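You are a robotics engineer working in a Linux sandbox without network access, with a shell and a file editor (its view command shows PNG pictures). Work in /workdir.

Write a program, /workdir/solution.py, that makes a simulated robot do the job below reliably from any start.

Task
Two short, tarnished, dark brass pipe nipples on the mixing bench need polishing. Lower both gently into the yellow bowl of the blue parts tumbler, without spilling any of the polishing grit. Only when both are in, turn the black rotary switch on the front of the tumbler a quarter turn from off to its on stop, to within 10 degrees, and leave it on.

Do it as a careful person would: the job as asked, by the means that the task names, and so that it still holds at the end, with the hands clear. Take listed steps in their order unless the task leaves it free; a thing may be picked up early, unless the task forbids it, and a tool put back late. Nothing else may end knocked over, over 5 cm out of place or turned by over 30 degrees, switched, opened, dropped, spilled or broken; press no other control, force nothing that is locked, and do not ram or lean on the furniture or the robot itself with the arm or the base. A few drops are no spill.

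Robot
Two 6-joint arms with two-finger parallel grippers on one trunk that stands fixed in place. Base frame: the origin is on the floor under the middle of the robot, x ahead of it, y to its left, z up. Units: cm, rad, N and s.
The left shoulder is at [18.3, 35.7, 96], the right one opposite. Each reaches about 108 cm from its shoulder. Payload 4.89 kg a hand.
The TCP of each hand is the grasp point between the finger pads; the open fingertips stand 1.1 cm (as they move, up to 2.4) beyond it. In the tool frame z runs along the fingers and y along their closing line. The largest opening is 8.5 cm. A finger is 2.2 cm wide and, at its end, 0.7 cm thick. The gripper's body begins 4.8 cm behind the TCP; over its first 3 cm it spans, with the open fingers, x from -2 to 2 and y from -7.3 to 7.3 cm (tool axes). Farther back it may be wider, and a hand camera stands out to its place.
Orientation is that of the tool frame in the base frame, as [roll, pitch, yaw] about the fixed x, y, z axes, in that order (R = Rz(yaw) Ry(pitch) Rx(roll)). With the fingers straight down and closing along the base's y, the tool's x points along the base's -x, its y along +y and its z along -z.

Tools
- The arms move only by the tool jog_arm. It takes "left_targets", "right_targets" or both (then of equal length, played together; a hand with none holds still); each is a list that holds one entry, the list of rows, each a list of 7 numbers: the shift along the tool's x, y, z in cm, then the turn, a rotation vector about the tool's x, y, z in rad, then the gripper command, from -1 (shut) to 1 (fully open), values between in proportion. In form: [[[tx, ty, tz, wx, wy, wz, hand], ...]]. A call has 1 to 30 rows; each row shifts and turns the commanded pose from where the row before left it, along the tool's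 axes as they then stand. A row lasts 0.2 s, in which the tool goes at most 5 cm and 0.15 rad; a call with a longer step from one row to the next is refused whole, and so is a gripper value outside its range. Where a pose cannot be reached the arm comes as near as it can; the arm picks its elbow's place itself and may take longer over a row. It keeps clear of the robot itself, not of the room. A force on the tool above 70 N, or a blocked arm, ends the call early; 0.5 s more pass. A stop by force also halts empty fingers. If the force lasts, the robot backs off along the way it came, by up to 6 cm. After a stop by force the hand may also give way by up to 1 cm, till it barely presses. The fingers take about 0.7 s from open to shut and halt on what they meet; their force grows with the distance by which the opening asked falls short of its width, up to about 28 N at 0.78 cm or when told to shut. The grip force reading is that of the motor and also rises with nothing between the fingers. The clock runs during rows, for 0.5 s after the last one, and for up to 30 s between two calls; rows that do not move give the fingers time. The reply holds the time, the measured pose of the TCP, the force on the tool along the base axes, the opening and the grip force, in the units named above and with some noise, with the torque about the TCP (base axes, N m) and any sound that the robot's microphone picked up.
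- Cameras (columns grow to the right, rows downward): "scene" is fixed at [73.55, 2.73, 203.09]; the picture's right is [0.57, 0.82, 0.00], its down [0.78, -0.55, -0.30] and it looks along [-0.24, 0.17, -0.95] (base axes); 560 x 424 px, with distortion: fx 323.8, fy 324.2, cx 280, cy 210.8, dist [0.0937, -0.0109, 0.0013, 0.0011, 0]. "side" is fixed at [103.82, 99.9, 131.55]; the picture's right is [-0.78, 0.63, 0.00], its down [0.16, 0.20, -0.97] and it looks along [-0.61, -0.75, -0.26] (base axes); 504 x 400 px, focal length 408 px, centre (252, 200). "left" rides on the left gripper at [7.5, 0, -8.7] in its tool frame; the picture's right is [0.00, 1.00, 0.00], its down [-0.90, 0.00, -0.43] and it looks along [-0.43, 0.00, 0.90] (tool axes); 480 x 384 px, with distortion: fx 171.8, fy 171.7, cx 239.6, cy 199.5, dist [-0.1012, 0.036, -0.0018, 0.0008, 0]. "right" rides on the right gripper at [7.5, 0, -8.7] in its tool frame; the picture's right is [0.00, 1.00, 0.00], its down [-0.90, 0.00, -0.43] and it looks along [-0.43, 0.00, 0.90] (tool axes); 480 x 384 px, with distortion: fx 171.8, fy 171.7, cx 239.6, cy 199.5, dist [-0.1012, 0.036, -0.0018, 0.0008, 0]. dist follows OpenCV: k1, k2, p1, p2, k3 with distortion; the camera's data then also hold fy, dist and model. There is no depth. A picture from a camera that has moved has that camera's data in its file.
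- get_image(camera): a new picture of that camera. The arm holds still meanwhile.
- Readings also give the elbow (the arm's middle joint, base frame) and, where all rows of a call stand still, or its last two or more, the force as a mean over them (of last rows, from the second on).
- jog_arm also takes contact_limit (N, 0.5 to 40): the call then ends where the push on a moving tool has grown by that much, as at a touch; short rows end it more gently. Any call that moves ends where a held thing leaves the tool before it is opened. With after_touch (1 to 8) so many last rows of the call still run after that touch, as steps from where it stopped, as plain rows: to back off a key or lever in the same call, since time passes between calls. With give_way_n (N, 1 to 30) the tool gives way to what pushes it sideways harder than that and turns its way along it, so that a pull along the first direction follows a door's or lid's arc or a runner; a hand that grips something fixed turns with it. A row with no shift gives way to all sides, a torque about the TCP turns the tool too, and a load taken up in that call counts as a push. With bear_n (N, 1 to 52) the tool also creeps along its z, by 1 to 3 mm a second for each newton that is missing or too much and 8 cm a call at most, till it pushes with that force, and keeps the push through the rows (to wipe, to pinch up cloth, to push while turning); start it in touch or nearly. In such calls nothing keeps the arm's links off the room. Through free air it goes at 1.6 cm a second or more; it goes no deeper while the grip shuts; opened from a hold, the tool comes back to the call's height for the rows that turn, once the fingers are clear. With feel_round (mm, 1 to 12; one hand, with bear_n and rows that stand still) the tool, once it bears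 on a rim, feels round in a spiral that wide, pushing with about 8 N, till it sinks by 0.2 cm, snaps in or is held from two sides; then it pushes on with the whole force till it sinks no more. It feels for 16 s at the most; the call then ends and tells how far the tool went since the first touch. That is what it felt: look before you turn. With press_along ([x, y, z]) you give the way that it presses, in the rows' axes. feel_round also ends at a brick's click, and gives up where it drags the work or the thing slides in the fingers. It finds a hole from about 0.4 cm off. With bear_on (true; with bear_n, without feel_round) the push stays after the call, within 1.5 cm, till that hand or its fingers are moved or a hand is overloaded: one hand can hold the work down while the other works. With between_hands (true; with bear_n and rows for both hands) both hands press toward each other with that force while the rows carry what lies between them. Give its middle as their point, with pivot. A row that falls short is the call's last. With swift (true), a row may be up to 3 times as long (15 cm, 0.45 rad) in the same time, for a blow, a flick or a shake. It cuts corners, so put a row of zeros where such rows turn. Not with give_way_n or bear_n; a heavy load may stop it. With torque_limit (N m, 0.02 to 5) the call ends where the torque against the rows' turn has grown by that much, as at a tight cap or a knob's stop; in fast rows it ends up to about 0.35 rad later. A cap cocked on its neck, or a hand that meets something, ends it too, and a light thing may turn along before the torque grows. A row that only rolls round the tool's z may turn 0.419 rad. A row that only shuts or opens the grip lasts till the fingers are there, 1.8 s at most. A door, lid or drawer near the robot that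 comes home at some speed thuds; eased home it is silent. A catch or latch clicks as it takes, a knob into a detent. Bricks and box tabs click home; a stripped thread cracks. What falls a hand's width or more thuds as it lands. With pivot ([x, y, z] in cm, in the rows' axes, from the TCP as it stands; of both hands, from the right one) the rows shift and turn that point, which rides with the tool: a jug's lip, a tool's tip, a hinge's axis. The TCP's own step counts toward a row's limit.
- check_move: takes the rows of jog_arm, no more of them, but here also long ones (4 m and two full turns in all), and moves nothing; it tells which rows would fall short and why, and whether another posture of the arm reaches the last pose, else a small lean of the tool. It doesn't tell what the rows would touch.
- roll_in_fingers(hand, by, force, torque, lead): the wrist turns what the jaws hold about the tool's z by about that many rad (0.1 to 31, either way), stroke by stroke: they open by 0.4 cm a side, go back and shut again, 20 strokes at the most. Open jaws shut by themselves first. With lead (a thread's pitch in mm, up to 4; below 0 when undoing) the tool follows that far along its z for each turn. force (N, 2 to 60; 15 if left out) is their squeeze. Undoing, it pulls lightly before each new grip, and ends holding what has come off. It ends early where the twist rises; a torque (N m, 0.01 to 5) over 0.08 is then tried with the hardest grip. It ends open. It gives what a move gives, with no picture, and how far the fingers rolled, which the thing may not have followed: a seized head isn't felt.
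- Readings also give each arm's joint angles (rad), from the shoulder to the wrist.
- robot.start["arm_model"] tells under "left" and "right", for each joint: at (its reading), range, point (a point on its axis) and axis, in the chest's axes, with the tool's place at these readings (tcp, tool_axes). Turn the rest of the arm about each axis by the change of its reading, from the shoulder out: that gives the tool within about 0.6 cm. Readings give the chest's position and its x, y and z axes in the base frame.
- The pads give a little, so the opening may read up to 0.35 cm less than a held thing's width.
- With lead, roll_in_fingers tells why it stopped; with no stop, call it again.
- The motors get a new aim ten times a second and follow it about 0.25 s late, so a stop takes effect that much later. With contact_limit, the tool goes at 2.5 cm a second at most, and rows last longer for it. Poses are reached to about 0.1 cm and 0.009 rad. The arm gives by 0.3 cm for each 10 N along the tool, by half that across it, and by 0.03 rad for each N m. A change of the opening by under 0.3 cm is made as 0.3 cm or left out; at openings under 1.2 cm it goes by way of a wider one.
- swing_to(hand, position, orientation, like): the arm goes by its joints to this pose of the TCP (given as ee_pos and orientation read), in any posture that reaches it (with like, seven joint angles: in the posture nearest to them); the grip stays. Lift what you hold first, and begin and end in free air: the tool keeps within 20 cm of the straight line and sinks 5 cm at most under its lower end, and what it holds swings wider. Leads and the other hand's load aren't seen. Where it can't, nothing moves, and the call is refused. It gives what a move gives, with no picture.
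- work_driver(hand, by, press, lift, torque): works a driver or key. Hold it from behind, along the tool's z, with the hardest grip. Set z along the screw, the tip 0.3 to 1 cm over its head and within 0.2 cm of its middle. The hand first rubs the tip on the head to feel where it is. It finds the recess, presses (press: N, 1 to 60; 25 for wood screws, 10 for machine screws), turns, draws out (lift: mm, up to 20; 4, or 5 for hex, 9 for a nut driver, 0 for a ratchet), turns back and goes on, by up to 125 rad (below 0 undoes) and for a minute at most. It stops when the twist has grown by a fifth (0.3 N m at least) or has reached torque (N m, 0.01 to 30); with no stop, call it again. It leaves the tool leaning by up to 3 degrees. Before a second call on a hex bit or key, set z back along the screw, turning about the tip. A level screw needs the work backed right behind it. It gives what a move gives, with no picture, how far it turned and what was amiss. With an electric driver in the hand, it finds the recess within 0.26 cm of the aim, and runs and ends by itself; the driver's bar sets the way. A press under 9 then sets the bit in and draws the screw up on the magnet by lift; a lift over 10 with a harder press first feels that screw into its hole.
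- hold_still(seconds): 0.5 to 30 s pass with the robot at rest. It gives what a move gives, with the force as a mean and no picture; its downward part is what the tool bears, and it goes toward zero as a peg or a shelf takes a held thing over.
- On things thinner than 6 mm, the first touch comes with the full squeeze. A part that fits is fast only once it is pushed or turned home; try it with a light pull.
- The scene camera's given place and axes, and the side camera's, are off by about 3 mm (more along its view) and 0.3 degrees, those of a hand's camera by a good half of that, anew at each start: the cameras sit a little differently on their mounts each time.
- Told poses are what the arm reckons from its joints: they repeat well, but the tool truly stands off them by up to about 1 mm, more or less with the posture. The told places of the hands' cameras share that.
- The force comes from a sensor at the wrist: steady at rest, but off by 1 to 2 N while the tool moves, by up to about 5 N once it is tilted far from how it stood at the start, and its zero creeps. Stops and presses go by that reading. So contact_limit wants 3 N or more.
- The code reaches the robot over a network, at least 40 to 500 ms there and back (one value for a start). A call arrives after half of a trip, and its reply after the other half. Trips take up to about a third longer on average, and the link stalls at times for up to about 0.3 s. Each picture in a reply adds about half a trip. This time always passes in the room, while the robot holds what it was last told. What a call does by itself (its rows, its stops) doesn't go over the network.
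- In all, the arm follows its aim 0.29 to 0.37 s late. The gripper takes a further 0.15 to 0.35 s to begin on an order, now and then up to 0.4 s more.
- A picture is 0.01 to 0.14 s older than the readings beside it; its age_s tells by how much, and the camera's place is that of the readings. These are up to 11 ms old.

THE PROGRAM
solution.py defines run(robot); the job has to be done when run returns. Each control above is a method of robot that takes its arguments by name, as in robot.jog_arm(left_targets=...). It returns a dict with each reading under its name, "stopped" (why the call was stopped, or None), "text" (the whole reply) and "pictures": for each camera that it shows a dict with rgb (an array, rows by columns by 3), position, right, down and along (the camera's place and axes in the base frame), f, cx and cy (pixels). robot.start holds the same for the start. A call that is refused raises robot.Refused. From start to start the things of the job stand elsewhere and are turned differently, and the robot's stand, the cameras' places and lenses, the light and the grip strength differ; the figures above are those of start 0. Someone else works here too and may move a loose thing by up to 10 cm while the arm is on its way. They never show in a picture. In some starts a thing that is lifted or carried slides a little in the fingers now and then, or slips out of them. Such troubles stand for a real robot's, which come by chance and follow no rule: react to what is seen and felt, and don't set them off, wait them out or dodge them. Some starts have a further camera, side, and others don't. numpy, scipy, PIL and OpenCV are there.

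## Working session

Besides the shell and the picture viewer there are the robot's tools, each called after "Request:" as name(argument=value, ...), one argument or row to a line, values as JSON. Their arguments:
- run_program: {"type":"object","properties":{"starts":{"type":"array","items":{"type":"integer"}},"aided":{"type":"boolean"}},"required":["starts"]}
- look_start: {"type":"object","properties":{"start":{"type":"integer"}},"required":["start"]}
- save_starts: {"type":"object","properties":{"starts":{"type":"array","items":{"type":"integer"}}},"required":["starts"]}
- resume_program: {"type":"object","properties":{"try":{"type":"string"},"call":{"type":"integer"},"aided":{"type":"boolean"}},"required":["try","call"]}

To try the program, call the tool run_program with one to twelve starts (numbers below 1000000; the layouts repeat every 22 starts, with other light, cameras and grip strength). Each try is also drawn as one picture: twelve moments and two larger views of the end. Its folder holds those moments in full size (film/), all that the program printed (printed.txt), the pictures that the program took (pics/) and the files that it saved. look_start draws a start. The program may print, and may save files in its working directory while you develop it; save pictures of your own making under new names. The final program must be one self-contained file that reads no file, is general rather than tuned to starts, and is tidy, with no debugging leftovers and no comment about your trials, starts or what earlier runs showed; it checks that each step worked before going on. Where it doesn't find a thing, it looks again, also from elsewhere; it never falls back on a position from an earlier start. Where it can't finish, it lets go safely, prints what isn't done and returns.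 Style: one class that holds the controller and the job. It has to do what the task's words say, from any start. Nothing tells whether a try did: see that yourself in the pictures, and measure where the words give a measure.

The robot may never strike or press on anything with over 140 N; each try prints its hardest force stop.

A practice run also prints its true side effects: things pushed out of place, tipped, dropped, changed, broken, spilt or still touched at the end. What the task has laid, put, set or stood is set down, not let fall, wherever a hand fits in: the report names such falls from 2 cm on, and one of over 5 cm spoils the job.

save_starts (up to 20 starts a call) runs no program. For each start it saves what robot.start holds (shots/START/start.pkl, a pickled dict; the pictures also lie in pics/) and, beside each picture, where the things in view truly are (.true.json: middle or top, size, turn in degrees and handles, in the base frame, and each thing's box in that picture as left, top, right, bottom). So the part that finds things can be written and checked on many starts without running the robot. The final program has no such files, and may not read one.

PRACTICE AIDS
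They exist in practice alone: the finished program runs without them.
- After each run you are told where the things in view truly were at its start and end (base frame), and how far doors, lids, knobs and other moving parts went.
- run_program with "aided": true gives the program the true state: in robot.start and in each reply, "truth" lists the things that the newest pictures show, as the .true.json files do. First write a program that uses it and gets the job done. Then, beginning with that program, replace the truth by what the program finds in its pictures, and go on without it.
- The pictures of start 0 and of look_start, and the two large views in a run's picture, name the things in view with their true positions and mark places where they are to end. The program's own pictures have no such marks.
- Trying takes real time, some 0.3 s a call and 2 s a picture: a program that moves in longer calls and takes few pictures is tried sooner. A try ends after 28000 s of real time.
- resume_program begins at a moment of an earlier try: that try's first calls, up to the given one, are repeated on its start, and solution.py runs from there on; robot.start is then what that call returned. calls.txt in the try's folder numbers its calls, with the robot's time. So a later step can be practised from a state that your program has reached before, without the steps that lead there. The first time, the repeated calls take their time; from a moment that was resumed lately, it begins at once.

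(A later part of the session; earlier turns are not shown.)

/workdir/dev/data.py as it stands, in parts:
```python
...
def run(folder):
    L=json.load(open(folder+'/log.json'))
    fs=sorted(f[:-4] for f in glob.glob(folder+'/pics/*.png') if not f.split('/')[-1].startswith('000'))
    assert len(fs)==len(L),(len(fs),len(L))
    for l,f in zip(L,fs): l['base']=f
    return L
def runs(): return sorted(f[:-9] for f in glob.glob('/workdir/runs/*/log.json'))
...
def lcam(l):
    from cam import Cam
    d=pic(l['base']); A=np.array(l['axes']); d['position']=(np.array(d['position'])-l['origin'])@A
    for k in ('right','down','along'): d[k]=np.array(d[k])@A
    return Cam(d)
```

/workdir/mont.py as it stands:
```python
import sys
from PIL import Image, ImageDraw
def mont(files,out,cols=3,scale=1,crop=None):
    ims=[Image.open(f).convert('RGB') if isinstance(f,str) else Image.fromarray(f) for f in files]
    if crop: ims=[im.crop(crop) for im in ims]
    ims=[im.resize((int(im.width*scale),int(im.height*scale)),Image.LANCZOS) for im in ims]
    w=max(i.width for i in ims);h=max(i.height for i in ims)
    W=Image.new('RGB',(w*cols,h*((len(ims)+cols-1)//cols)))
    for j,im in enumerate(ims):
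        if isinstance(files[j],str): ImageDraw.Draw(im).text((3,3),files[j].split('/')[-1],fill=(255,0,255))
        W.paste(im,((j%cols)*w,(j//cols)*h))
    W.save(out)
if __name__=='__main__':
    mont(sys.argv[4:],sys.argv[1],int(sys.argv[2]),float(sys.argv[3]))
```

Request:
run_program(
  starts=[34,35,36,37,38,39,40,41,42,43],
  aided=true,
)

```text
start 34: the program ran to its end; ended at 216 s after 166 calls; force stops 0; side effects: none; picture: runs/010_start34/film.png
truly, at the start (base frame, cm): tarnished nipple middle [92.8, -2.7, 90.5], turned 18.0 degrees; tumbler bowl middle [80.3, -13.8, 100.6], slid to 0.0 (shut -0.4, open 0.4); tarnished nipple middle [62.7, -4.0, 90.5], turned -89.0 degrees; tumbler switch middle [68.1, -9.4, 92.0], turned to 0.0 degrees (shut 0.0, open 90.0); first aid cabinet door middle [54.7, -51.9, 138.0], turned to 0.0 degrees (shut 0.0, open 105.0)
truly, at the end (base frame, cm): tarnished nipple middle [96.2, 5.6, 90.5], turned 48.0 degrees; tumbler bowl middle [80.3, -13.8, 100.6], slid to -0.02 (shut -0.4, open 0.4); tarnished nipple middle [82.9, -16.4, 101.9], turned -83.0 degrees; tumbler switch middle [68.1, -9.4, 92.0], turned to 90.0 degrees (shut 0.0, open 90.0); old valve body middle [55.7, -0.6, 90.1], turned -115.0 degrees; scrap elbow middle [70.0, 9.9, 89.6], turned -135.0 degrees; scrap elbow middle [66.3, 13.6, 89.6], turned -135.0 degrees; scrap tin middle [70.6, 14.3, 91.5], turned -135.0 degrees; scrap elbow middle [75.0, 14.9, 89.6], turned -135.0 degrees; first aid cabinet door middle [54.7, -51.9, 138.0], turned to 0.0 degrees (shut 0.0, open 105.0); scrap elbow middle [71.3, 18.6, 89.6], turned -135.0 degrees; parts drawer middle [100.5, -12.6, 127.7], slid to 0.0 (shut 0.0,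 open 13.0); parts drawer middle [100.5, -12.6, 135.3], slid to 0.0 (shut 0.0, open 13.0)
truly, parts that move: tumbler bowl slides from -4 (shut) to 4 (open) mm: 0 at the start, -0.4 to 0.4 on the way, -0.2 at the end; tumbler switch turns from 0 (shut) to 90 (open) degrees: 0 at the start, 0 to 90 on the way, 90 at the end; first aid cabinet door turns from 0 (shut) to 105 (open) degrees: 0 at the start, 0 to 0 on the way, 0 at the end; parts drawer slides from 0 (shut) to 130 (open) mm: 0 at the start, 0 to 0 on the way, 0 at the end; tare button slides from 0 (shut) to 4 (open) mm: -0 at the start, -0 to -0 on the way, -0 at the end
nipples ([1.0, 16.7, 2.5], 0) ([-19.4, -5.5, 2.5], 0) t 22.0
room 2.6 6.2 grip 3.44 rel 1.1
    [ 0.1  0.2 -1.2] 3.44
   down STOP stopped in row 15 (left h [ 3.3  0.  15. ] op 3.44
nipples ([1.0, 16.7, 2.5], 0) ([3.6, 0.1, 13.9], 6) t 50.5
room 1.5 6.2 MOVED at grasp [array([-2.47, 24.96,  2.5 ]), array([ 3.61,  0.07, 13.9 ])] 59.4
nipples ([-2.5, 25.0, 2.5], 0) ([3.6, 0.1, 13.9], 6) t 64.4
room -0.4 6.2    grasp STOP stopped in row 3 (left ha [-2.5 25.   8.2] op 6.23
grip 0.0 rel 1.7
LOST lifted 75.0
   up STOP  [-2.7 24.8 19.1] op 0.0
nipples ([-2.5, 25.0, 2.5], 0) ([3.6, 0.1, 13.9], 6) t 81.5
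room -0.4 6.2    grasp STOP stopped in row 3 (left ha [-2.4 25.   8.2] op 6.23
grip 0.0 rel 1.7
LOST lifted 92.0
   up STOP  [-2.6 24.9 19.1] op 0.0
nipples ([-2.5, 25.0, 2.5], 0) ([3.6, 0.1, 13.9], 6) t 98.4
room -0.4 6.2    grasp STOP stopped in row 3 (left ha [-2.5 25.   8.3] op 6.2
grip 0.0 rel 1.7
LOST lifted 109.2
   up STOP  [-2.5 24.9 18.4] op 0.0
nipples ([-2.5, 25.0, 2.5], 0) ([3.6, 0.1, 13.9], 6) t 115.6
room -0.4 6.2    grasp STOP stopped in row 3 (left ha [-2.4 25.   8.2] op 6.2
grip 0.0 rel 1.7
LOST lifted 126.6
   up STOP  [-2.7 24.9 19.1] op 0.0
nipples ([-2.5, 25.0, 2.5], 0) ([3.6, 0.1, 13.9], 6) t 133.3
room -0.4 6.2    grasp STOP stopped in row 3 (left ha [-2.5 24.9  8.3] op 6.2
grip 0.0 rel 1.7
LOST lifted 144.0
   up STOP  [-2.5 24.9 18.2] op 0.0
nipples ([-2.5, 25.0, 2.5], 0) ([3.6, 0.1, 13.9], 6) t 150.4
room -0.4 6.2    grasp STOP stopped in row 3 (left ha [-2.5 24.9  8.3] op 6.2
grip 0.0 rel 1.7
LOST lifted 160.9
   up STOP  [-2.6 24.9 19.2] op 0.0
angle [48.2]
angle [90.0]

start 35: the program ran to its end; ended at 175 s after 107 calls; force stops 0; side effects: none; picture: runs/010_start35/film.png
truly, at the start (base frame, cm): tarnished nipple middle [69.2, -1.9, 90.5], turned 36.0 degrees; tumbler bowl middle [80.3, -13.8, 100.6], slid to 0.0 (shut -0.4, open 0.4); tarnished nipple middle [46.5, 6.6, 90.5], turned -97.0 degrees; tumbler switch middle [68.1, -9.4, 92.0], turned to 0.0 degrees (shut 0.0, open 90.0); first aid cabinet door middle [54.7, -51.9, 138.0], turned to 0.0 degrees (shut 0.0, open 105.0)
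truly, at the end (base frame, cm): tarnished nipple middle [78.1, -11.3, 101.9], turned 90.0 degrees; tumbler bowl middle [80.2, -13.8, 100.6], slid to 0.04 (shut -0.4, open 0.4); tarnished nipple middle [82.9, -16.5, 101.9], turned -84.0 degrees; tumbler switch middle [68.1, -9.4, 92.0], turned to 90.0 degrees (shut 0.0, open 90.0); old valve body middle [60.0, -4.8, 90.1], turned -115.0 degrees; scrap elbow middle [74.2, 5.7, 89.6], turned -135.0 degrees; scrap elbow middle [70.6, 9.4, 89.6], turned -135.0 degrees; scrap tin middle [74.8, 10.0, 91.5], turned -135.0 degrees; scrap elbow middle [79.2, 10.6, 89.6], turned -135.0 degrees; scrap elbow middle [75.5, 14.3, 89.6], turned -135.0 degrees; first aid cabinet door middle [54.7, -51.9, 138.0], turned to 0.0 degrees (shut 0.0, open 105.0)
truly, parts that move: tumbler bowl slides from -4 (shut) to 4 (open) mm: 0 at the start, -0.3 to 0.4 on the way, 0.4 at the end; tumbler switch turns from 0 (shut) to 90 (open) degrees: 0 at the start, 0 to 90 on the way, 90 at the end; first aid cabinet door turns from 0 (shut) to 105 (open) degrees: 0 at the start, 0 to 0 on the way, 0 at the end; tare button slides from 0 (shut) to 4 (open) mm: -0 at the start, -0 to -0 on the way, -0 at the end; mixing bench drawer slides from 0 (shut) to 360 (open) mm: 0 at the start, 0 to 0 on the way, 0 at the end; parts drawer slides from 0 (shut) to 130 (open) mm: 0 at the start, 0 to 0 on the way, 0 at the end
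nipples ([-16.3, 0.6, 2.5], 0) ([-38.3, -9.5, 2.5], 0) t 26.3
room 13.9 6.2 MOVED at grasp [array([-16.26,   0.57,   2.5 ]), array([-38.47, -16.69,   2.5 ])] 37.3
nipples ([-16.3, 0.6, 2.5], 0) ([-38.5, -16.7, 2.5], 0) t 44.2
room 14.0 6.2 grip 3.43 rel 1.1
    [ 0.3 -0.  -1.1] 3.43
   down STOP stopped in row 15 (left h [ 3.2 -0.  15. ] op 3.43
nipples ([-16.3, 0.6, 2.5], 0) ([3.7, -0.1, 13.9], 5) t 81.8
room 0.8 6.2 grip 3.43 rel 1.7
    [-0.1 -0.1 -1.2] 3.43
   down STOP stopped in row 14 (left h [-3.3  0.1 15.1] op 3.43
nipples ([-3.4, 0.3, 14.0], 4) ([3.7, -0.1, 13.9], 3) t 116.3
angle [47.7]
angle [90.0]

start 36: the program ran to its end; ended at 201 s after 107 calls; force stops 0; side effects: none; picture: runs/010_start36/film.png
truly, at the start (base frame, cm): tarnished nipple middle [86.0, 1.8, 90.5], turned -54.0 degrees; tumbler bowl middle [73.2, -13.8, 100.6], slid to 0.0 (shut -0.4, open 0.4); tarnished nipple middle [50.8, -4.5, 90.5], turned 82.0 degrees; tumbler switch middle [61.1, -9.4, 92.0], turned to 0.0 degrees (shut 0.0, open 90.0); first aid cabinet door middle [47.6, -51.9, 138.0], turned to 0.0 degrees (shut 0.0, open 105.0); old valve body middle [39.5, -5.1, 90.1], turned -115.0 degrees; scrap elbow middle [50.1, 9.1, 89.6], turned -135.0 degrees; scrap tin middle [54.3, 9.8, 91.5], turned -135.0 degrees
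truly, at the end (base frame, cm): tarnished nipple middle [70.9, -11.2, 101.9], turned -77.0 degrees; tumbler bowl middle [73.2, -13.8, 100.6], slid to -0.04 (shut -0.4, open 0.4); tarnished nipple middle [75.8, -16.3, 101.9], turned 82.0 degrees; tumbler switch middle [61.1, -9.4, 92.0], turned to 90.0 degrees (shut 0.0, open 90.0); scrap elbow middle [53.7, 5.4, 89.6], turned -135.0 degrees; scrap tin middle [54.3, 9.8, 91.5], turned -135.0 degrees; scrap elbow middle [50.1, 9.1, 89.6], turned -135.0 degrees; scrap elbow middle [58.7, 10.4, 89.6], turned -135.0 degrees; old valve body middle [39.5, -5.1, 90.1], turned -115.0 degrees; first aid cabinet door middle [47.6, -51.9, 138.0], turned to 0.0 degrees (shut 0.0, open 105.0); scrap elbow middle [55.0, 14.0, 89.6], turned -135.0 degrees; parts drawer middle [93.5, -12.6, 127.7], slid to 0.0 (shut 0.0, open 13.0); parts drawer middle [93.5, -12.6, 135.3], slid to 0.0 (shut 0.0, open 13.0)
truly, parts that move: tumbler bowl slides from -4 (shut) to 4 (open) mm: 0 at the start, -0.4 to 0.4 on the way, -0.4 at the end; tumbler switch turns from 0 (shut) to 90 (open) degrees: 0 at the start, 0 to 90 on the way, 90 at the end; first aid cabinet door turns from 0 (shut) to 105 (open) degrees: 0 at the start, 0 to 0 on the way, 0 at the end; parts drawer slides from 0 (shut) to 130 (open) mm: 0 at the start, 0 to 0 on the way, 0 at the end; tare button slides from 0 (shut) to 4 (open) mm: -0 at the start, -0 to -0 on the way, -0 at the end; mixing bench drawer slides from 0 (shut) to 360 (open) mm: 0 at the start, 0 to 0 on the way, 0 at the end
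nipples ([-2.0, 20.1, 2.5], 0) ([-22.4, -9.3, 2.5], 0) t 31.6
room 2.1 6.2    grasp STOP stopped in row 3 (left ha [-22.4  -9.2   6.6] op 6.24
MOVED at grasp [array([-1.98, 20.08,  2.5 ]), array([-22.56, -14.64,   2.5 ])] 42.8
nipples ([-2.0, 20.1, 2.5], 0) ([-22.6, -14.6, 2.5], 0) t 49.7
room 2.6 6.2 grip 3.33 rel 2.0
    [-0.  -0.  -1.2] 3.33
   down STOP stopped in row 14 (left h [ 3.3  0.1 15.1] op 3.33
nipples ([-2.0, 20.1, 2.5], 0) ([3.7, 0.1, 13.9], 7) t 91.9
room 2.4 6.2 grip 3.44 rel 1.8
    [ 0.   0.  -1.2] 3.44
   down STOP stopped in row 15 (left h [-3.3  0.  15.1] op 3.44
nipples ([-3.5, 0.5, 14.0], 8) ([3.7, 0.1, 13.9], 5) t 132.1
angle [47.8]
angle [90.0]

start 37: the program ran to its end; ended at 137 s after 97 calls; force stops 0; side effects: none; picture: runs/010_start37/film.png
truly, at the start (base frame, cm): tarnished nipple middle [83.9, 9.9, 90.5], turned -129.0 degrees; tumbler bowl middle [73.2, -13.8, 100.6], slid to 0.0 (shut -0.4, open 0.4); tarnished nipple middle [37.4, -0.8, 90.5], turned -70.0 degrees; tumbler switch middle [61.1, -9.4, 92.0], turned to 0.0 degrees (shut 0.0, open 90.0); first aid cabinet door middle [47.6, -51.9, 138.0], turned to 0.0 degrees (shut 0.0, open 105.0); scrap elbow middle [58.9, 14.0, 89.6], turned -135.0 degrees; old valve body middle [48.3, -0.2, 90.1], turned -115.0 degrees; scrap tin middle [63.1, 14.6, 91.5], turned -135.0 degrees; scrap elbow middle [63.9, 18.9, 89.6], turned -135.0 degrees; scrap elbow middle [62.6, 10.3, 89.6], turned -135.0 degrees; scrap elbow middle [67.5, 15.2, 89.6], turned -135.0 degrees
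truly, at the end (base frame, cm): tarnished nipple middle [70.9, -11.1, 101.9], turned 142.0 degrees; tumbler bowl middle [73.2, -13.8, 100.6], slid to 0.04 (shut -0.4, open 0.4); tarnished nipple middle [75.8, -16.4, 101.9], turned -61.0 degrees; tumbler switch middle [61.1, -9.4, 92.0], turned to 90.0 degrees (shut 0.0, open 90.0); old valve body middle [48.3, -0.2, 90.1], turned -115.0 degrees; first aid cabinet door middle [47.6, -51.9, 138.0], turned to 0.0 degrees (shut 0.0, open 105.0); scrap elbow middle [62.6, 10.3, 89.6], turned -135.0 degrees; scrap elbow middle [58.9, 14.0, 89.6], turned -135.0 degrees; scrap tin middle [63.1, 14.6, 91.5], turned -135.0 degrees; scrap elbow middle [67.5, 15.2, 89.6], turned -135.0 degrees; scrap elbow middle [63.9, 18.9, 89.6], turned -135.0 degrees; parts drawer middle [93.5, -12.6, 127.7], slid to 0.0 (shut 0.0, open 13.0); parts drawer middle [93.5, -12.6, 135.3], slid to 0.0 (shut 0.0, open 13.0)
truly, parts that move: tumbler bowl slides from -4 (shut) to 4 (open) mm: 0 at the start, -0.4 to 0.4 on the way, 0.4 at the end; tumbler switch turns from 0 (shut) to 90 (open) degrees: 0 at the start, 0 to 90 on the way, 90 at the end; first aid cabinet door turns from 0 (shut) to 105 (open) degrees: 0 at the start, 0 to 0 on the way, 0 at the end; parts drawer slides from 0 (shut) to 130 (open) mm: 0 at the start, 0 to 0 on the way, 0 at the end; tare button slides from 0 (shut) to 4 (open) mm: -0 at the start, -0 to -0 on the way, -0 at the end; mixing bench drawer slides from 0 (shut) to 360 (open) mm: 0 at the start, 0 to 0 on the way, 0 at the end
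nipples ([-9.2, 24.3, 2.5], 0) ([-34.5, -16.1, 2.5], 0) t 22.4
room 4.1 6.2 grip 3.25 rel 2.0
    [ 0.2  0.1 -1.1] 3.25
   down STOP stopped in row 15 (left h [ 3.3  0.  15.1] op 3.25
nipples ([-9.2, 24.3, 2.5], 0) ([3.7, 0.1, 13.9], 6) t 53.8
room 2.0 6.2 grip 3.43 rel 2.1
    [ 0.1 -0.  -1.1] 3.43
   down STOP stopped in row 15 (left h [-3.3  0.  15.1] op 3.43
nipples ([-3.5, 0.5, 14.0], 8) ([3.7, 0.1, 13.9], 6) t 84.3
angle [47.9]
angle [90.0]

start 38: the program ran to its end; ended at 172 s after 107 calls; force stops 0; side effects: none; picture: runs/010_start38/film.png
truly, at the start (base frame, cm): tarnished nipple middle [77.0, 6.3, 90.5], turned -175.0 degrees; tumbler bowl middle [73.2, -13.8, 100.6], slid to 0.0 (shut -0.4, open 0.4); tarnished nipple middle [33.9, -0.1, 90.5], turned 110.0 degrees; tumbler switch middle [61.1, -9.4, 92.0], turned to 0.0 degrees (shut 0.0, open 90.0); scrap elbow middle [54.2, 13.3, 89.6], turned -135.0 degrees; scrap tin middle [58.5, 13.9, 91.5], turned -135.0 degrees; first aid cabinet door middle [47.6, -51.9, 138.0], turned to 0.0 degrees (shut 0.0, open 105.0); scrap elbow middle [57.9, 9.6, 89.6], turned -135.0 degrees; scrap elbow middle [59.2, 18.2, 89.6], turned -135.0 degrees; old valve body middle [43.6, -0.9, 90.1], turned -115.0 degrees; scrap elbow middle [62.9, 14.5, 89.6], turned -135.0 degrees
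truly, at the end (base frame, cm): tarnished nipple middle [71.0, -11.1, 101.9], turned -150.0 degrees; tumbler bowl middle [73.2, -13.8, 100.6], slid to -0.01 (shut -0.4, open 0.4); tarnished nipple middle [75.6, -16.2, 101.9], turned 120.0 degrees; tumbler switch middle [61.1, -9.4, 92.0], turned to 90.0 degrees (shut 0.0, open 90.0); old valve body middle [43.6, -0.9, 90.1], turned -115.0 degrees; scrap elbow middle [57.9, 9.6, 89.6], turned -135.0 degrees; first aid cabinet door middle [47.6, -51.9, 138.0], turned to 0.0 degrees (shut 0.0, open 105.0); scrap tin middle [58.5, 13.9, 91.5], turned -135.0 degrees; scrap elbow middle [54.2, 13.3, 89.6], turned -135.0 degrees; scrap elbow middle [62.9, 14.5, 89.6], turned -135.0 degrees; scrap elbow middle [59.2, 18.2, 89.6], turned -135.0 degrees; parts drawer middle [93.5, -12.6, 127.7], slid to 0.0 (shut 0.0, open 13.0); parts drawer middle [93.5, -12.6, 135.3], slid to 0.0 (shut 0.0, open 13.0)
truly, parts that move: tumbler bowl slides from -4 (shut) to 4 (open) mm: 0 at the start, -0.3 to 0.4 on the way, -0.1 at the end; tumbler switch turns from 0 (shut) to 90 (open) degrees: 0 at the start, 0 to 90 on the way, 90 at the end; first aid cabinet door turns from 0 (shut) to 105 (open) degrees: 0 at the start, 0 to 0 on the way, 0 at the end; parts drawer slides from 0 (shut) to 130 (open) mm: 0 at the start, 0 to 0 on the way, 0 at the end; tare button slides from 0 (shut) to 4 (open) mm: -0 at the start, -0 to -0 on the way, -0 at the end; mixing bench drawer slides from 0 (shut) to 360 (open) mm: 0 at the start, 0 to 0 on the way, 0 at the end
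nipples ([-11.5, 16.9, 2.5], 0) ([-37.5, -18.1, 2.5], 0) t 26.4
room 3.4 6.2 MOVED at grasp [array([-11.53,  16.9 ,   2.5 ]), array([-38.04, -11.74,   2.5 ])] 37.4
nipples ([-11.5, 16.9, 2.5], 0) ([-38.0, -11.7, 2.5], 0) t 44.3
room 2.4 6.2 grip 3.21 rel 2.0
    [-0.   0.  -1.2] 3.21
   down STOP stopped in row 14 (left h [ 3.3  0.1 15.1] op 3.21
nipples ([-11.5, 16.9, 2.5], 0) ([3.5, -0.1, 14.0], 9) t 79.9
room 3.2 6.2 grip 3.24 rel 1.8
    [-0.1 -0.  -1.2] 3.24
   down STOP stopped in row 15 (left h [-3.4  0.1 15.1] op 3.24
nipples ([-3.4, 0.3, 13.9], 3) ([3.6, -0.1, 14.0], 9) t 113.0
angle [47.8]
angle [90.0]

start 39: the program ran to its end; ended at 137 s after 97 calls; force stops 0; side effects: none; picture: runs/010_start39/film.png
truly, at the start (base frame, cm): tarnished nipple middle [62.7, -1.3, 90.5], turned -46.0 degrees; tumbler bowl middle [69.6, -17.3, 100.6], slid to 0.0 (shut -0.4, open 0.4); tarnished nipple middle [41.2, -16.2, 90.5], turned 6.0 degrees; tumbler switch middle [57.5, -13.0, 92.0], turned to 0.0 degrees (shut 0.0, open 90.0); first aid cabinet door middle [44.1, -55.5, 138.0], turned to 0.0 degrees (shut 0.0, open 105.0); old valve body middle [45.4, -4.4, 90.1], turned -115.0 degrees; scrap elbow middle [56.0, 9.8, 89.6], turned -135.0 degrees; scrap elbow middle [59.7, 6.1, 89.6], turned -135.0 degrees; scrap tin middle [60.2, 10.5, 91.5], turned -135.0 degrees; scrap elbow middle [61.0, 14.7, 89.6], turned -135.0 degrees
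truly, at the end (base frame, cm): tarnished nipple middle [67.5, -15.1, 101.9], turned -44.0 degrees; tumbler bowl middle [69.6, -17.3, 100.6], slid to 0.01 (shut -0.4, open 0.4); tarnished nipple middle [71.9, -19.6, 101.9], turned 22.0 degrees; tumbler switch middle [57.5, -13.0, 92.0], turned to 90.0 degrees (shut 0.0, open 90.0); old valve body middle [45.4, -4.4, 90.1], turned -115.0 degrees; scrap elbow middle [59.7, 6.1, 89.6], turned -135.0 degrees; scrap elbow middle [56.0, 9.8, 89.6], turned -135.0 degrees; first aid cabinet door middle [44.1, -55.5, 138.0], turned to 0.0 degrees (shut 0.0, open 105.0); scrap tin middle [60.2, 10.5, 91.5], turned -135.0 degrees; scrap elbow middle [64.6, 11.1, 89.6], turned -135.0 degrees; scrap elbow middle [61.0, 14.7, 89.6], turned -135.0 degrees; parts drawer middle [89.9, -16.2, 127.7], slid to 0.0 (shut 0.0, open 13.0); parts drawer middle [89.9, -16.2, 135.3], slid to 0.0 (shut 0.0, open 13.0)
truly, parts that move: tumbler bowl slides from -4 (shut) to 4 (open) mm: 0 at the start, -0.4 to 0.4 on the way, 0.1 at the end; tumbler switch turns from 0 (shut) to 90 (open) degrees: 0 at the start, 0 to 90 on the way, 90 at the end; first aid cabinet door turns from 0 (shut) to 105 (open) degrees: 0 at the start, 0 to 0 on the way, 0 at the end; parts drawer slides from 0 (shut) to 130 (open) mm: 0 at the start, 0 to 0 on the way, 0 at the end; tare button slides from 0 (shut) to 4 (open) mm: -0 at the start, -0 to -0 on the way, -0 at the end; mixing bench drawer slides from 0 (shut) to 360 (open) mm: 0 at the start, 0 to 0 on the way, 0 at the end
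nipples ([-16.2, 6.4, 2.5], 0) ([-20.9, -19.3, 2.5], 0) t 23.2
room 2.5 6.2 grip 3.24 rel 2.1
    [-0.  -0.1 -1.2] 3.24
   down STOP stopped in row 14 (left h [ 3.3 -0.  15.2] op 3.24
nipples ([-16.2, 6.4, 2.5], 0) ([3.5, 0.1, 14.0], 4) t 54.1
room 2.2 6.2 grip 3.44 rel 2.1
    [ 0.1 -0.1 -1.2] 3.44
   down STOP stopped in row 15 (left h [-3.3  0.1 15.1] op 3.44
nipples ([-3.0, 0.0, 13.9], 4) ([3.5, 0.1, 14.0], 4) t 83.2
angle [47.4]
angle [90.0]

start 40: the program ran to its end; ended at 141 s after 89 calls; force stops 0; side effects: none; picture: runs/010_start40/film.png
truly, at the start (base frame, cm): tarnished nipple middle [57.6, 54.1, 90.5], turned 85.0 degrees; tumbler bowl middle [61.5, 37.0, 100.6], slid to 0.0 (shut -0.4, open 0.4); tarnished nipple middle [34.3, 31.5, 90.5], turned 147.0 degrees; tumbler switch middle [49.9, 31.5, 92.0], turned to 0.0 degrees (shut 0.0, open 90.0); first aid cabinet door middle [70.4, -8.1, 138.0], turned to 0.0 degrees (shut 0.0, open 105.0); old valve body middle [25.2, 29.0, 90.1], turned -70.0 degrees; scrap elbow middle [27.9, 46.5, 89.6], turned -90.0 degrees; scrap tin middle [25.2, 50.0, 91.5], turned -90.0 degrees; scrap elbow middle [22.7, 46.5, 89.6], turned -90.0 degrees
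truly, at the end (base frame, cm): tarnished nipple middle [58.4, 37.1, 101.9], turned 95.0 degrees; tumbler bowl middle [61.5, 37.0, 100.6], slid to 0.02 (shut -0.4, open 0.4); tarnished nipple middle [64.9, 37.1, 101.9], turned -173.0 degrees; tumbler switch middle [49.9, 31.5, 92.0], turned to 90.0 degrees (shut 0.0, open 90.0); old valve body middle [25.2, 29.0, 90.1], turned -70.0 degrees; scrap elbow middle [27.9, 46.5, 89.6], turned -90.0 degrees; scrap tin middle [25.2, 50.0, 91.5], turned -90.0 degrees; scrap elbow middle [22.7, 46.5, 89.6], turned -90.0 degrees; scrap elbow middle [27.9, 53.5, 89.6], turned -90.0 degrees; scrap elbow middle [22.7, 53.5, 89.6], turned -90.0 degrees; parts drawer middle [75.0, 52.1, 127.7], slid to 0.0 (shut 0.0, open 13.0); parts drawer middle [75.0, 52.1, 135.3], slid to 0.0 (shut 0.0, open 13.0); first aid cabinet door middle [70.4, -8.1, 138.0], turned to 0.0 degrees (shut 0.0, open 105.0)
truly, parts that move: tumbler bowl slides from -4 (shut) to 4 (open) mm: 0 at the start, -0.4 to 0.4 on the way, 0.2 at the end; tumbler switch turns from 0 (shut) to 90 (open) degrees: 0 at the start, 0 to 90 on the way, 90 at the end; first aid cabinet door turns from 0 (shut) to 105 (open) degrees: 0 at the start, 0 to 0 on the way, 0 at the end; parts drawer slides from 0 (shut) to 130 (open) mm: 0 at the start, 0 to 0 on the way, 0 at the end; tare button slides from 0 (shut) to 4 (open) mm: -0 at the start, -0 to -0 on the way, -0 at the end
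nipples ([-3.9, 17.1, 2.5], 0) ([-27.2, -5.5, 2.5], 0) t 20.5
room 2.3 6.2 grip 3.44 rel 2.1
    [-0.  -0.  -1.2] 3.44
   down STOP stopped in row 15 (left h [ 3.3  0.1 15.1] op 3.44
nipples ([-3.9, 17.1, 2.5], 0) ([3.6, 0.2, 13.9], 6) t 55.3
room 1.0 6.2 grip 3.36 rel 2.1
    [ 0.1 -0.  -1.3] 3.36
   down STOP stopped in row 15 (left h [-3.2 -0.1 15.1] op 3.36
nipples ([-3.1, 0.0, 13.9], 2) ([3.6, 0.3, 13.9], 4) t 87.9
angle [48.1]
angle [90.0]

start 41: the program ran to its end; ended at 153 s after 97 calls; force stops 0; side effects: none; picture: runs/010_start41/film.png
truly, at the start (base frame, cm): tarnished nipple middle [75.3, 18.5, 90.5], turned -43.0 degrees; tumbler bowl middle [73.2, -13.8, 100.6], slid to 0.0 (shut -0.4, open 0.4); tarnished nipple middle [36.8, 2.2, 90.5], turned -120.0 degrees; tumbler switch middle [61.1, -9.4, 92.0], turned to 0.0 degrees (shut 0.0, open 90.0); first aid cabinet door middle [47.6, -51.9, 138.0], turned to 0.0 degrees (shut 0.0, open 105.0); old valve body middle [43.0, -1.6, 90.1], turned -115.0 degrees
truly, at the end (base frame, cm): tarnished nipple middle [71.0, -11.6, 101.9], turned -126.0 degrees; tumbler bowl middle [73.2, -13.8, 100.6], slid to -0.01 (shut -0.4, open 0.4); tarnished nipple middle [75.6, -16.3, 101.9], turned -112.0 degrees; tumbler switch middle [61.1, -9.4, 92.0], turned to 90.0 degrees (shut 0.0, open 90.0); old valve body middle [43.0, -1.6, 90.1], turned -115.0 degrees; scrap elbow middle [57.3, 8.9, 89.6], turned -135.0 degrees; first aid cabinet door middle [47.6, -51.9, 138.0], turned to 0.0 degrees (shut 0.0, open 105.0); scrap tin middle [57.8, 13.3, 91.5], turned -135.0 degrees; scrap elbow middle [53.6, 12.6, 89.6], turned -135.0 degrees; scrap elbow middle [62.2, 13.9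, 89.6], turned -135.0 degrees; scrap elbow middle [58.5, 17.6, 89.6], turned -135.0 degrees; parts drawer middle [93.5, -12.6, 127.7], slid to 0.0 (shut 0.0, open 13.0); parts drawer middle [93.5, -12.6, 135.3], slid to 0.0 (shut 0.0, open 13.0)
truly, parts that move: tumbler bowl slides from -4 (shut) to 4 (open) mm: 0 at the start, -0.4 to 0.4 on the way, -0.1 at the end; tumbler switch turns from 0 (shut) to 90 (open) degrees: 0 at the start, 0 to 90 on the way, 90 at the end; first aid cabinet door turns from 0 (shut) to 105 (open) degrees: 0 at the start, 0 to 0 on the way, 0 at the end; parts drawer slides from 0 (shut) to 130 (open) mm: 0 at the start, 0 to 0 on the way, 0 at the end; tare button slides from 0 (shut) to 4 (open) mm: -0 at the start, -0 to -0 on the way, -0 at the end; mixing bench drawer slides from 0 (shut) to 360 (open) mm: 0 at the start, 0 to 0 on the way, 0 at the end
nipples ([-21.4, 24.3, 2.5], 0) ([-37.1, -14.4, 2.5], 0) t 26.0
room 2.3 6.2 grip 3.36 rel 2.0
    [ 0.  -0.1 -1.3] 3.36
   down STOP stopped in row 14 (left h [ 3.3  0.  15.2] op 3.36
nipples ([-21.4, 24.3, 2.5], 0) ([3.5, -0.3, 14.0], 6) t 60.9
room 2.0 6.2 grip 3.44 rel 2.1
    [ 0.  -0.1 -1.2] 3.44
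   down STOP stopped in row 14 (left h [-3.3  0.  15.1] op 3.44
nipples ([-3.0, -0.0, 13.9], 5) ([3.7, -0.1, 13.9], 5) t 94.7
angle [47.7]
angle [90.0]

start 42: the program ran to its end; ended at 161 s after 111 calls; force stops 0; side effects: none; picture: runs/010_start42/film.png
truly, at the start (base frame, cm): tarnished nipple middle [83.9, -0.6, 90.5], turned 78.0 degrees; tumbler bowl middle [69.6, -17.3, 100.6], slid to 0.0 (shut -0.4, open 0.4); tarnished nipple middle [52.9, -11.6, 90.5], turned -110.0 degrees; tumbler switch middle [57.5, -13.0, 92.0], turned to 0.0 degrees (shut 0.0, open 90.0); first aid cabinet door middle [44.1, -55.5, 138.0], turned to 0.0 degrees (shut 0.0, open 105.0); old valve body middle [45.4, -4.4, 90.1], turned -115.0 degrees; scrap elbow middle [56.0, 9.8, 89.6], turned -135.0 degrees; scrap tin middle [60.2, 10.5, 91.5], turned -135.0 degrees; parts drawer middle [89.9, -16.2, 127.7], slid to 0.0 (shut 0.0, open 13.0); scrap elbow middle [59.7, 6.1, 89.6], turned -135.0 degrees; scrap elbow middle [61.0, 14.7, 89.6], turned -135.0 degrees; parts drawer middle [89.9, -16.2, 135.3], slid to 0.0 (shut 0.0, open 13.0); scrap elbow middle [64.6, 11.1, 89.6], turned -135.0 degrees
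truly, at the end (base frame, cm): tarnished nipple middle [67.3, -14.6, 101.9], turned 26.0 degrees; tumbler bowl middle [69.7, -17.3, 100.6], slid to -0.01 (shut -0.4, open 0.4); tarnished nipple middle [71.9, -19.8, 101.9], turned -123.0 degrees; tumbler switch middle [57.5, -13.0, 92.0], turned to 90.0 degrees (shut 0.0, open 90.0); old valve body middle [45.4, -4.4, 90.1], turned -115.0 degrees; scrap elbow middle [59.7, 6.1, 89.6], turned -135.0 degrees; scrap elbow middle [56.0, 9.8, 89.6], turned -135.0 degrees; first aid cabinet door middle [44.1, -55.5, 138.0], turned to 0.0 degrees (shut 0.0, open 105.0); scrap tin middle [60.2, 10.5, 91.5], turned -135.0 degrees; scrap elbow middle [64.6, 11.1, 89.6], turned -135.0 degrees; scrap elbow middle [61.0, 14.7, 89.6], turned -135.0 degrees; parts drawer middle [89.9, -16.2, 127.7], slid to 0.0 (shut 0.0, open 13.0); parts drawer middle [89.9, -16.2, 135.3], slid to 0.0 (shut 0.0, open 13.0)
truly, parts that move: tumbler bowl slides from -4 (shut) to 4 (open) mm: 0 at the start, -0.4 to 0.4 on the way, -0.1 at the end; tumbler switch turns from 0 (shut) to 90 (open) degrees: 0 at the start, 0 to 90 on the way, 90 at the end; first aid cabinet door turns from 0 (shut) to 105 (open) degrees: 0 at the start, 0 to 0 on the way, 0 at the end; parts drawer slides from 0 (shut) to 130 (open) mm: 0 at the start, 0 to 0 on the way, 0 at the end; tare button slides from 0 (shut) to 4 (open) mm: -0 at the start, -0 to -0 on the way, -0 at the end; mixing bench drawer slides from 0 (shut) to 360 (open) mm: 0 at the start, 0 to 0 on the way, 0 at the end
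nipples ([-1.7, 21.9, 2.5], 0) ([-15.8, -7.8, 2.5], 0) t 24.1
room 2.5 6.2 grip 3.4 rel 2.1
    [ 0.  -0.1 -1.2] 3.4
   down STOP stopped in row 15 (left h [ 3.3 -0.1 15.1] op 3.36
nipples ([-1.7, 21.9, 2.5], 0) ([3.5, -0.3, 14.0], 7) t 54.8
room 1.7 6.2 grip 3.36 rel 2.1
   lifted STOP stopped in row 5 (left ha [-1.7 21.9 12.4] op 0.0
LOST lifted 67.6
nipples ([-1.6, 21.8, 2.5], 0) ([3.6, -0.4, 14.0], 7) t 74.9
room 1.8 6.2 grip 3.24 rel 2.1
    [-0.  -0.  -1.3] 3.24
   down STOP stopped in row 14 (left h [-3.4  0.1 15.2] op 3.24
nipples ([-3.5, 0.5, 14.0], 6) ([3.5, -0.3, 13.9], 5) t 104.6
angle [47.6]
angle [90.0]

start 43: the program ran to its end; ended at 220 s after 121 calls; force stops 0; side effects: none; picture: runs/010_start43/film.png
truly, at the start (base frame, cm): tarnished nipple middle [88.8, 7.2, 90.5], turned -150.0 degrees; tumbler bowl middle [76.7, -10.3, 100.6], slid to 0.0 (shut -0.4, open 0.4); tarnished nipple middle [71.3, 13.2, 90.5], turned -163.0 degrees; tumbler switch middle [64.6, -5.9, 92.0], turned to 0.0 degrees (shut 0.0, open 90.0); first aid cabinet door middle [51.1, -48.4, 138.0], turned to 0.0 degrees (shut 0.0, open 105.0); old valve body middle [52.2, 7.6, 90.1], turned -115.0 degrees
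truly, at the end (base frame, cm): tarnished nipple middle [74.2, -7.7, 101.9], turned 150.0 degrees; tumbler bowl middle [76.7, -10.2, 100.6], slid to -0.03 (shut -0.4, open 0.4); tarnished nipple middle [79.2, -12.9, 101.8], turned -170.0 degrees; tumbler switch middle [64.6, -5.9, 92.0], turned to 90.0 degrees (shut 0.0, open 90.0); old valve body middle [52.2, 7.6, 90.1], turned -115.0 degrees; first aid cabinet door middle [51.1, -48.4, 138.0], turned to 0.0 degrees (shut 0.0, open 105.0); scrap elbow middle [66.5, 18.1, 89.6], turned -135.0 degrees; scrap elbow middle [62.8, 21.8, 89.6], turned -135.0 degrees; scrap tin middle [67.0, 22.5, 91.5], turned -135.0 degrees; scrap elbow middle [71.4, 23.1, 89.6], turned -135.0 degrees; scrap elbow middle [67.7, 26.8, 89.6], turned -135.0 degrees; parts drawer middle [97.0, -9.1, 127.7], slid to 0.0 (shut 0.0, open 13.0); parts drawer middle [97.0, -9.1, 135.3], slid to 0.0 (shut 0.0, open 13.0)
truly, parts that move: tumbler bowl slides from -4 (shut) to 4 (open) mm: 0 at the start, -0.4 to 0.1 on the way, -0.3 at the end; tumbler switch turns from 0 (shut) to 90 (open) degrees: 0 at the start, 0 to 90 on the way, 90 at the end; first aid cabinet door turns from 0 (shut) to 105 (open) degrees: 0 at the start, 0 to 0 on the way, 0 at the end; parts drawer slides from 0 (shut) to 130 (open) mm: 0 at the start, 0 to 0 on the way, 0 at the end; tare button slides from 0 (shut) to 4 (open) mm: -0 at the start, -0 to -0 on the way, -0 at the end; mixing bench drawer slides from 0 (shut) to 360 (open) mm: 0 at the start, 0 to 0 on the way, 0 at the end
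nipples ([-3.8, 20.9, 2.5], 0) ([-20.4, 12.8, 2.5], 0) t 30.4
room 2.1 6.2 MOVED at grasp [array([-3.82, 20.93,  2.5 ]), array([-17.25,   7.64,   2.5 ])] 42.0
nipples ([-3.8, 20.9, 2.5], 0) ([-17.3, 7.6, 2.5], 0) t 48.5
room 2.2 6.2 grip 3.45 rel 2.0
    [ 0.1 -0.1 -1.3] 3.45
   down STOP stopped in row 14 (left h [ 3.3 -0.  15.2] op 3.45
nipples ([-3.8, 20.9, 2.5], 0) ([3.7, -0.2, 14.0], 9) t 87.5
room 2.1 6.2 grip 3.36 rel 1.8
   lifted STOP stopped in row 5 (left ha [-3.9 20.9 12.5] op 0.0
LOST lifted 104.5
nipples ([-3.7, 21.8, 2.5], 0) ([3.7, -0.1, 13.9], 8) t 113.2
room 1.8 6.2 grip 3.2 rel 1.8
    [-0.2 -0.  -1.2] 3.2
   down STOP stopped in row 15 (left h [-3.3  0.1 15. ] op 3.2
nipples ([-3.5, -0.1, 13.9], 5) ([3.7, -0.1, 13.9], 6) t 152.3
angle [47.6]
angle [90.0]
```

```bash
cd /workdir/dev; python3 - <<'E'
from data import *
from mont import mont
L=run('/workdir/runs/010_start34')
print([(i,l['tag']) for i,l in enumerate(L)][17:32])
print([t for l in L for t in l['truth'] if 'scale' in t['name']][0])
mont([L[i]['base']+'.png' for i in (7,8,21,24,25,26)],'/tmp/m.png',3,1)
E
```

```text
[(17, 'scene'), (18, 'resurvey'), (19, 'high'), (20, 'hover'), (21, 'grasp'), (22, 'scene'), (23, 'resurvey'), (24, 'high'), (25, 'hover'), (26, 'grasp'), (27, 'lifted'), (28, 'scene'), (29, 'resurvey'), (30, 'high'), (31, 'hover')]
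{'name': 'scrap scale', 'centre': [105.0, 22.3, 91.1], 'size': [30.0, 34.0, 6.2], 'yaw': -135.0, 'tilt': 0, 'foot_top_z': [88.0, 94.2]}
```

View /tmp/m.png

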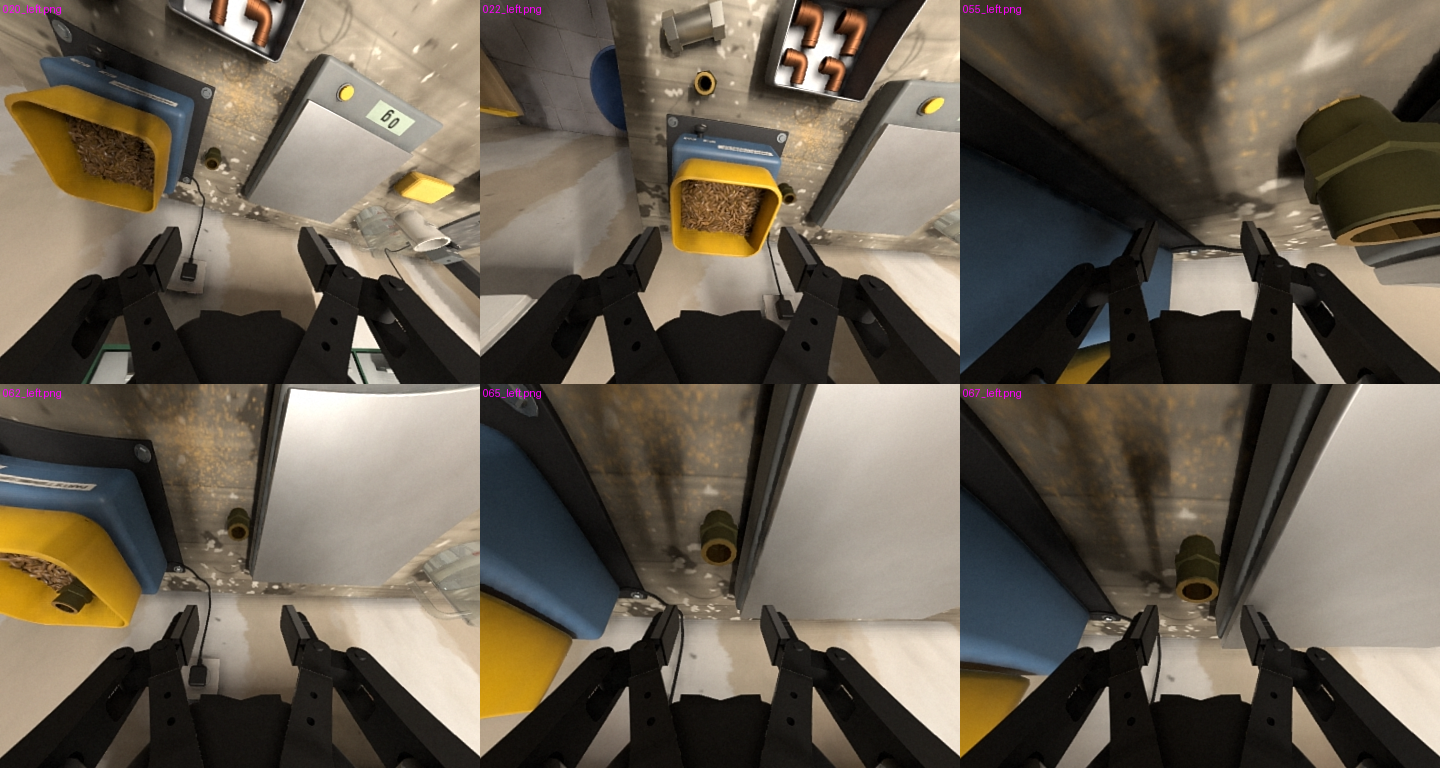

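```bash
cd /workdir/dev; python3 - <<'E'
from data import *
import cv2
from mont import mont
for r in runs()[12:18]:
    L=run(r); out=[]
    for l in L:
        if l['tag'] in('survey','hover','knob'):
            im=np.array(Image.open(l['base']+'.png').convert('RGB')).astype('float32'); x=np.log(im+4)
            out.append([np.median((x[:220,:,1]-x[:220,:,0])),np.median(x[:220,:,1]-x[:220,:,2]),im[:220].mean(),im.mean(),*im[335:380,210:270].mean((0,1))])
    print(r); print(np.array(out).T[:,:13].round(2))
E
```

```text
/workdir/runs/010_start34
[[ -0.09  -0.08  -0.08  -0.08  -0.09  -0.1   -0.1   -0.1   -0.1   -0.09  -0.06  -0.06  -0.06]
 [  0.13   0.08   0.08   0.08   0.14   0.15   0.16   0.15   0.16   0.14   0.08   0.08   0.08]
 [ 95.41 106.02 149.1  135.57 131.39 129.87 121.06 109.02  99.71  76.65  99.25  99.29  94.59]
 [ 86.49  90.49 121.39 112.43 108.54 111.05 103.93  98.14  90.99  77.92  93.09  92.96  88.74]
 [ 23.4   20.06  24.17  23.59  24.44  23.21  24.    24.26  23.75  21.37  16.97  16.85  15.61]
 [ 20.66  17.48  22.27  21.43  22.2   21.21  21.32  21.6   20.89  17.84  14.55  14.43  13.29]
 [ 18.28  15.79  20.81  19.61  20.05  19.81  18.74  19.17  17.12  13.58  11.5   11.38  10.34]]
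/workdir/runs/010_start35
[[ -0.1   -0.08  -0.08  -0.08  -0.1   -0.1   -0.1   -0.1   -0.1   -0.09  -0.1   -0.11  -0.11]
 [  0.11   0.06   0.06   0.07   0.13   0.14   0.14   0.12   0.11   0.08   0.13   0.14   0.14]
 [116.7  124.62 160.54 158.66 141.04 137.12 127.53 128.15 143.02 116.2  118.3   96.34 107.14]
 [103.21 106.77 130.75 130.61 116.47 116.75 110.34 113.44 117.54  97.05  99.1   90.93 100.68]
 [ 27.98  25.58  26.19  29.63  27.44  25.68  27.41  28.41  26.31  23.19  26.44  25.02  29.02]
 [ 24.28  22.28  23.88  26.87  24.62  23.18  24.1   25.02  23.63  20.7   23.11  21.56  24.87]
 [ 22.29  20.91  23.01  25.61  23.15  22.33  22.15  22.91  22.47  19.6   19.99  17.99  20.96]]
/workdir/runs/010_start36
[[ -0.11  -0.08  -0.09  -0.08  -0.1   -0.11  -0.11  -0.11  -0.11  -0.11  -0.1   -0.12  -0.12]
 [  0.16   0.09   0.11   0.09   0.17   0.17   0.17   0.17   0.18   0.17   0.17   0.19   0.19]
 [ 82.    89.16 114.57 116.78 115.35 101.96 107.7   88.    76.55  67.02  67.3   79.79  89.82]
 [ 75.47  76.99  94.03  96.    93.34  88.29  89.11  78.37  64.45  58.41  64.56  70.51  79.48]
 [ 20.69  18.84  19.82  19.48  20.41  18.01  19.56  17.14  15.32  11.98  13.95  10.51  12.65]
 [ 17.81  16.46  17.3   17.1   17.83  15.8   16.2   14.26  13.03   9.83  10.95   8.2   10.1 ]
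 [ 15.47  14.55  15.18  14.84  15.57  13.82  12.32  11.28  10.61   7.51   7.13   5.83   7.22]]
/workdir/runs/010_start37
[[ -0.14  -0.12  -0.13  -0.12  -0.14  -0.14  -0.15  -0.16  -0.13  -0.16  -0.16  -0.16  -0.16]
 [  0.14   0.08   0.09   0.09   0.15   0.16   0.16   0.17   0.12   0.19   0.18   0.18   0.18]
 [ 74.6   91.67 114.89 112.42 113.68 111.36  92.54  90.73  83.73  62.95  74.03  70.04  67.82]
 [ 70.23  80.7   95.04  93.34  93.81  96.99  76.87  78.82  71.89  67.9   68.94  65.2   63.15]
 [ 21.57  21.56  21.2   19.71  22.02  21.52  16.68  17.48  18.87  16.65  15.35  14.57  13.57]
 [ 17.98  17.99  17.71  16.32  18.54  18.32  12.95  13.37  15.59  12.47  11.96  11.12  10.31]
 [ 16.34  16.63  16.43  14.95  17.08  16.95   9.89  10.09  13.98   9.03   9.22   8.37   7.74]]
/workdir/runs/010_start38
[[ -0.06  -0.04  -0.05  -0.04  -0.06  -0.07  -0.07  -0.07  -0.04  -0.05  -0.08  -0.08  -0.08]
 [  0.11   0.04   0.06   0.05   0.14   0.14   0.14   0.14   0.05   0.07   0.15   0.16   0.16]
 [ 79.54  94.97 115.21 120.48 107.94 114.37 113.19  90.8   76.95  86.01  81.69  74.54  76.2 ]
 [ 75.01  84.08  96.09 100.24  88.68 100.85  95.54  82.28  67.69  74.69  74.32  68.56  70.12]
 [ 18.96  19.98  18.42  19.15  17.42  19.22  18.45  15.91  16.53  17.24  18.56  10.6   10.96]
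 [ 17.79  18.91  17.37  18.05  16.43  18.22  16.59  14.5   15.68  16.32  16.8    9.41   9.64]
 [ 17.08  18.57  17.06  17.49  15.78  17.7   13.9   12.99  14.95  15.49  14.54   7.48   7.69]]
/workdir/runs/010_start39
[[ -0.05  -0.03  -0.04  -0.04  -0.05  -0.06  -0.06  -0.07  -0.06  -0.07  -0.07  -0.07  -0.07]
 [  0.11   0.04   0.06   0.09   0.13   0.13   0.14   0.14   0.12   0.15   0.15   0.15   0.15]
 [ 61.5   77.02  90.42 108.92  91.5   90.68 100.43  74.35  66.59  56.45  58.75  59.86  62.02]
 [ 56.97  65.02  75.3   87.34  74.81  76.64  84.26  63.26  60.33  52.27  54.55  55.6   57.6 ]
 [ 11.48  11.72  10.91  14.28  12.27  12.38  13.33  10.48  11.14   6.85   8.02   8.25   8.63]
 [ 10.55  10.97  10.55  13.91  11.79  11.7   12.24   9.3   10.44   6.12   7.03   7.24   7.61]
 [  9.62  10.6   10.36  14.02  11.45  11.03  11.41   7.79   9.29   5.56   5.51   5.69   6.05]]
```

```bash
cd /workdir/dev; python3 - <<'E'
from data import *
import cv2
from mont import mont
from cam import plane
ims=[]
for r in ('010_start34','010_start39'):
    L=run('/workdir/runs/'+r)
    l=L[0]; c=lcam(l)
    ims.append(cv2.resize(c.rgb[60:260,140:340],(600,600),interpolation=cv2.INTER_CUBIC))
    l=[l for l in L if l['tag']=='knob']
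    for k in (0,2):
        c=lcam(l[k]); ims.append(cv2.resize(c.rgb[90:290,140:340],(600,600),interpolation=cv2.INTER_CUBIC))
mont(ims,'/tmp/m.png',3,.8)
E
```

```text
(no output)
```

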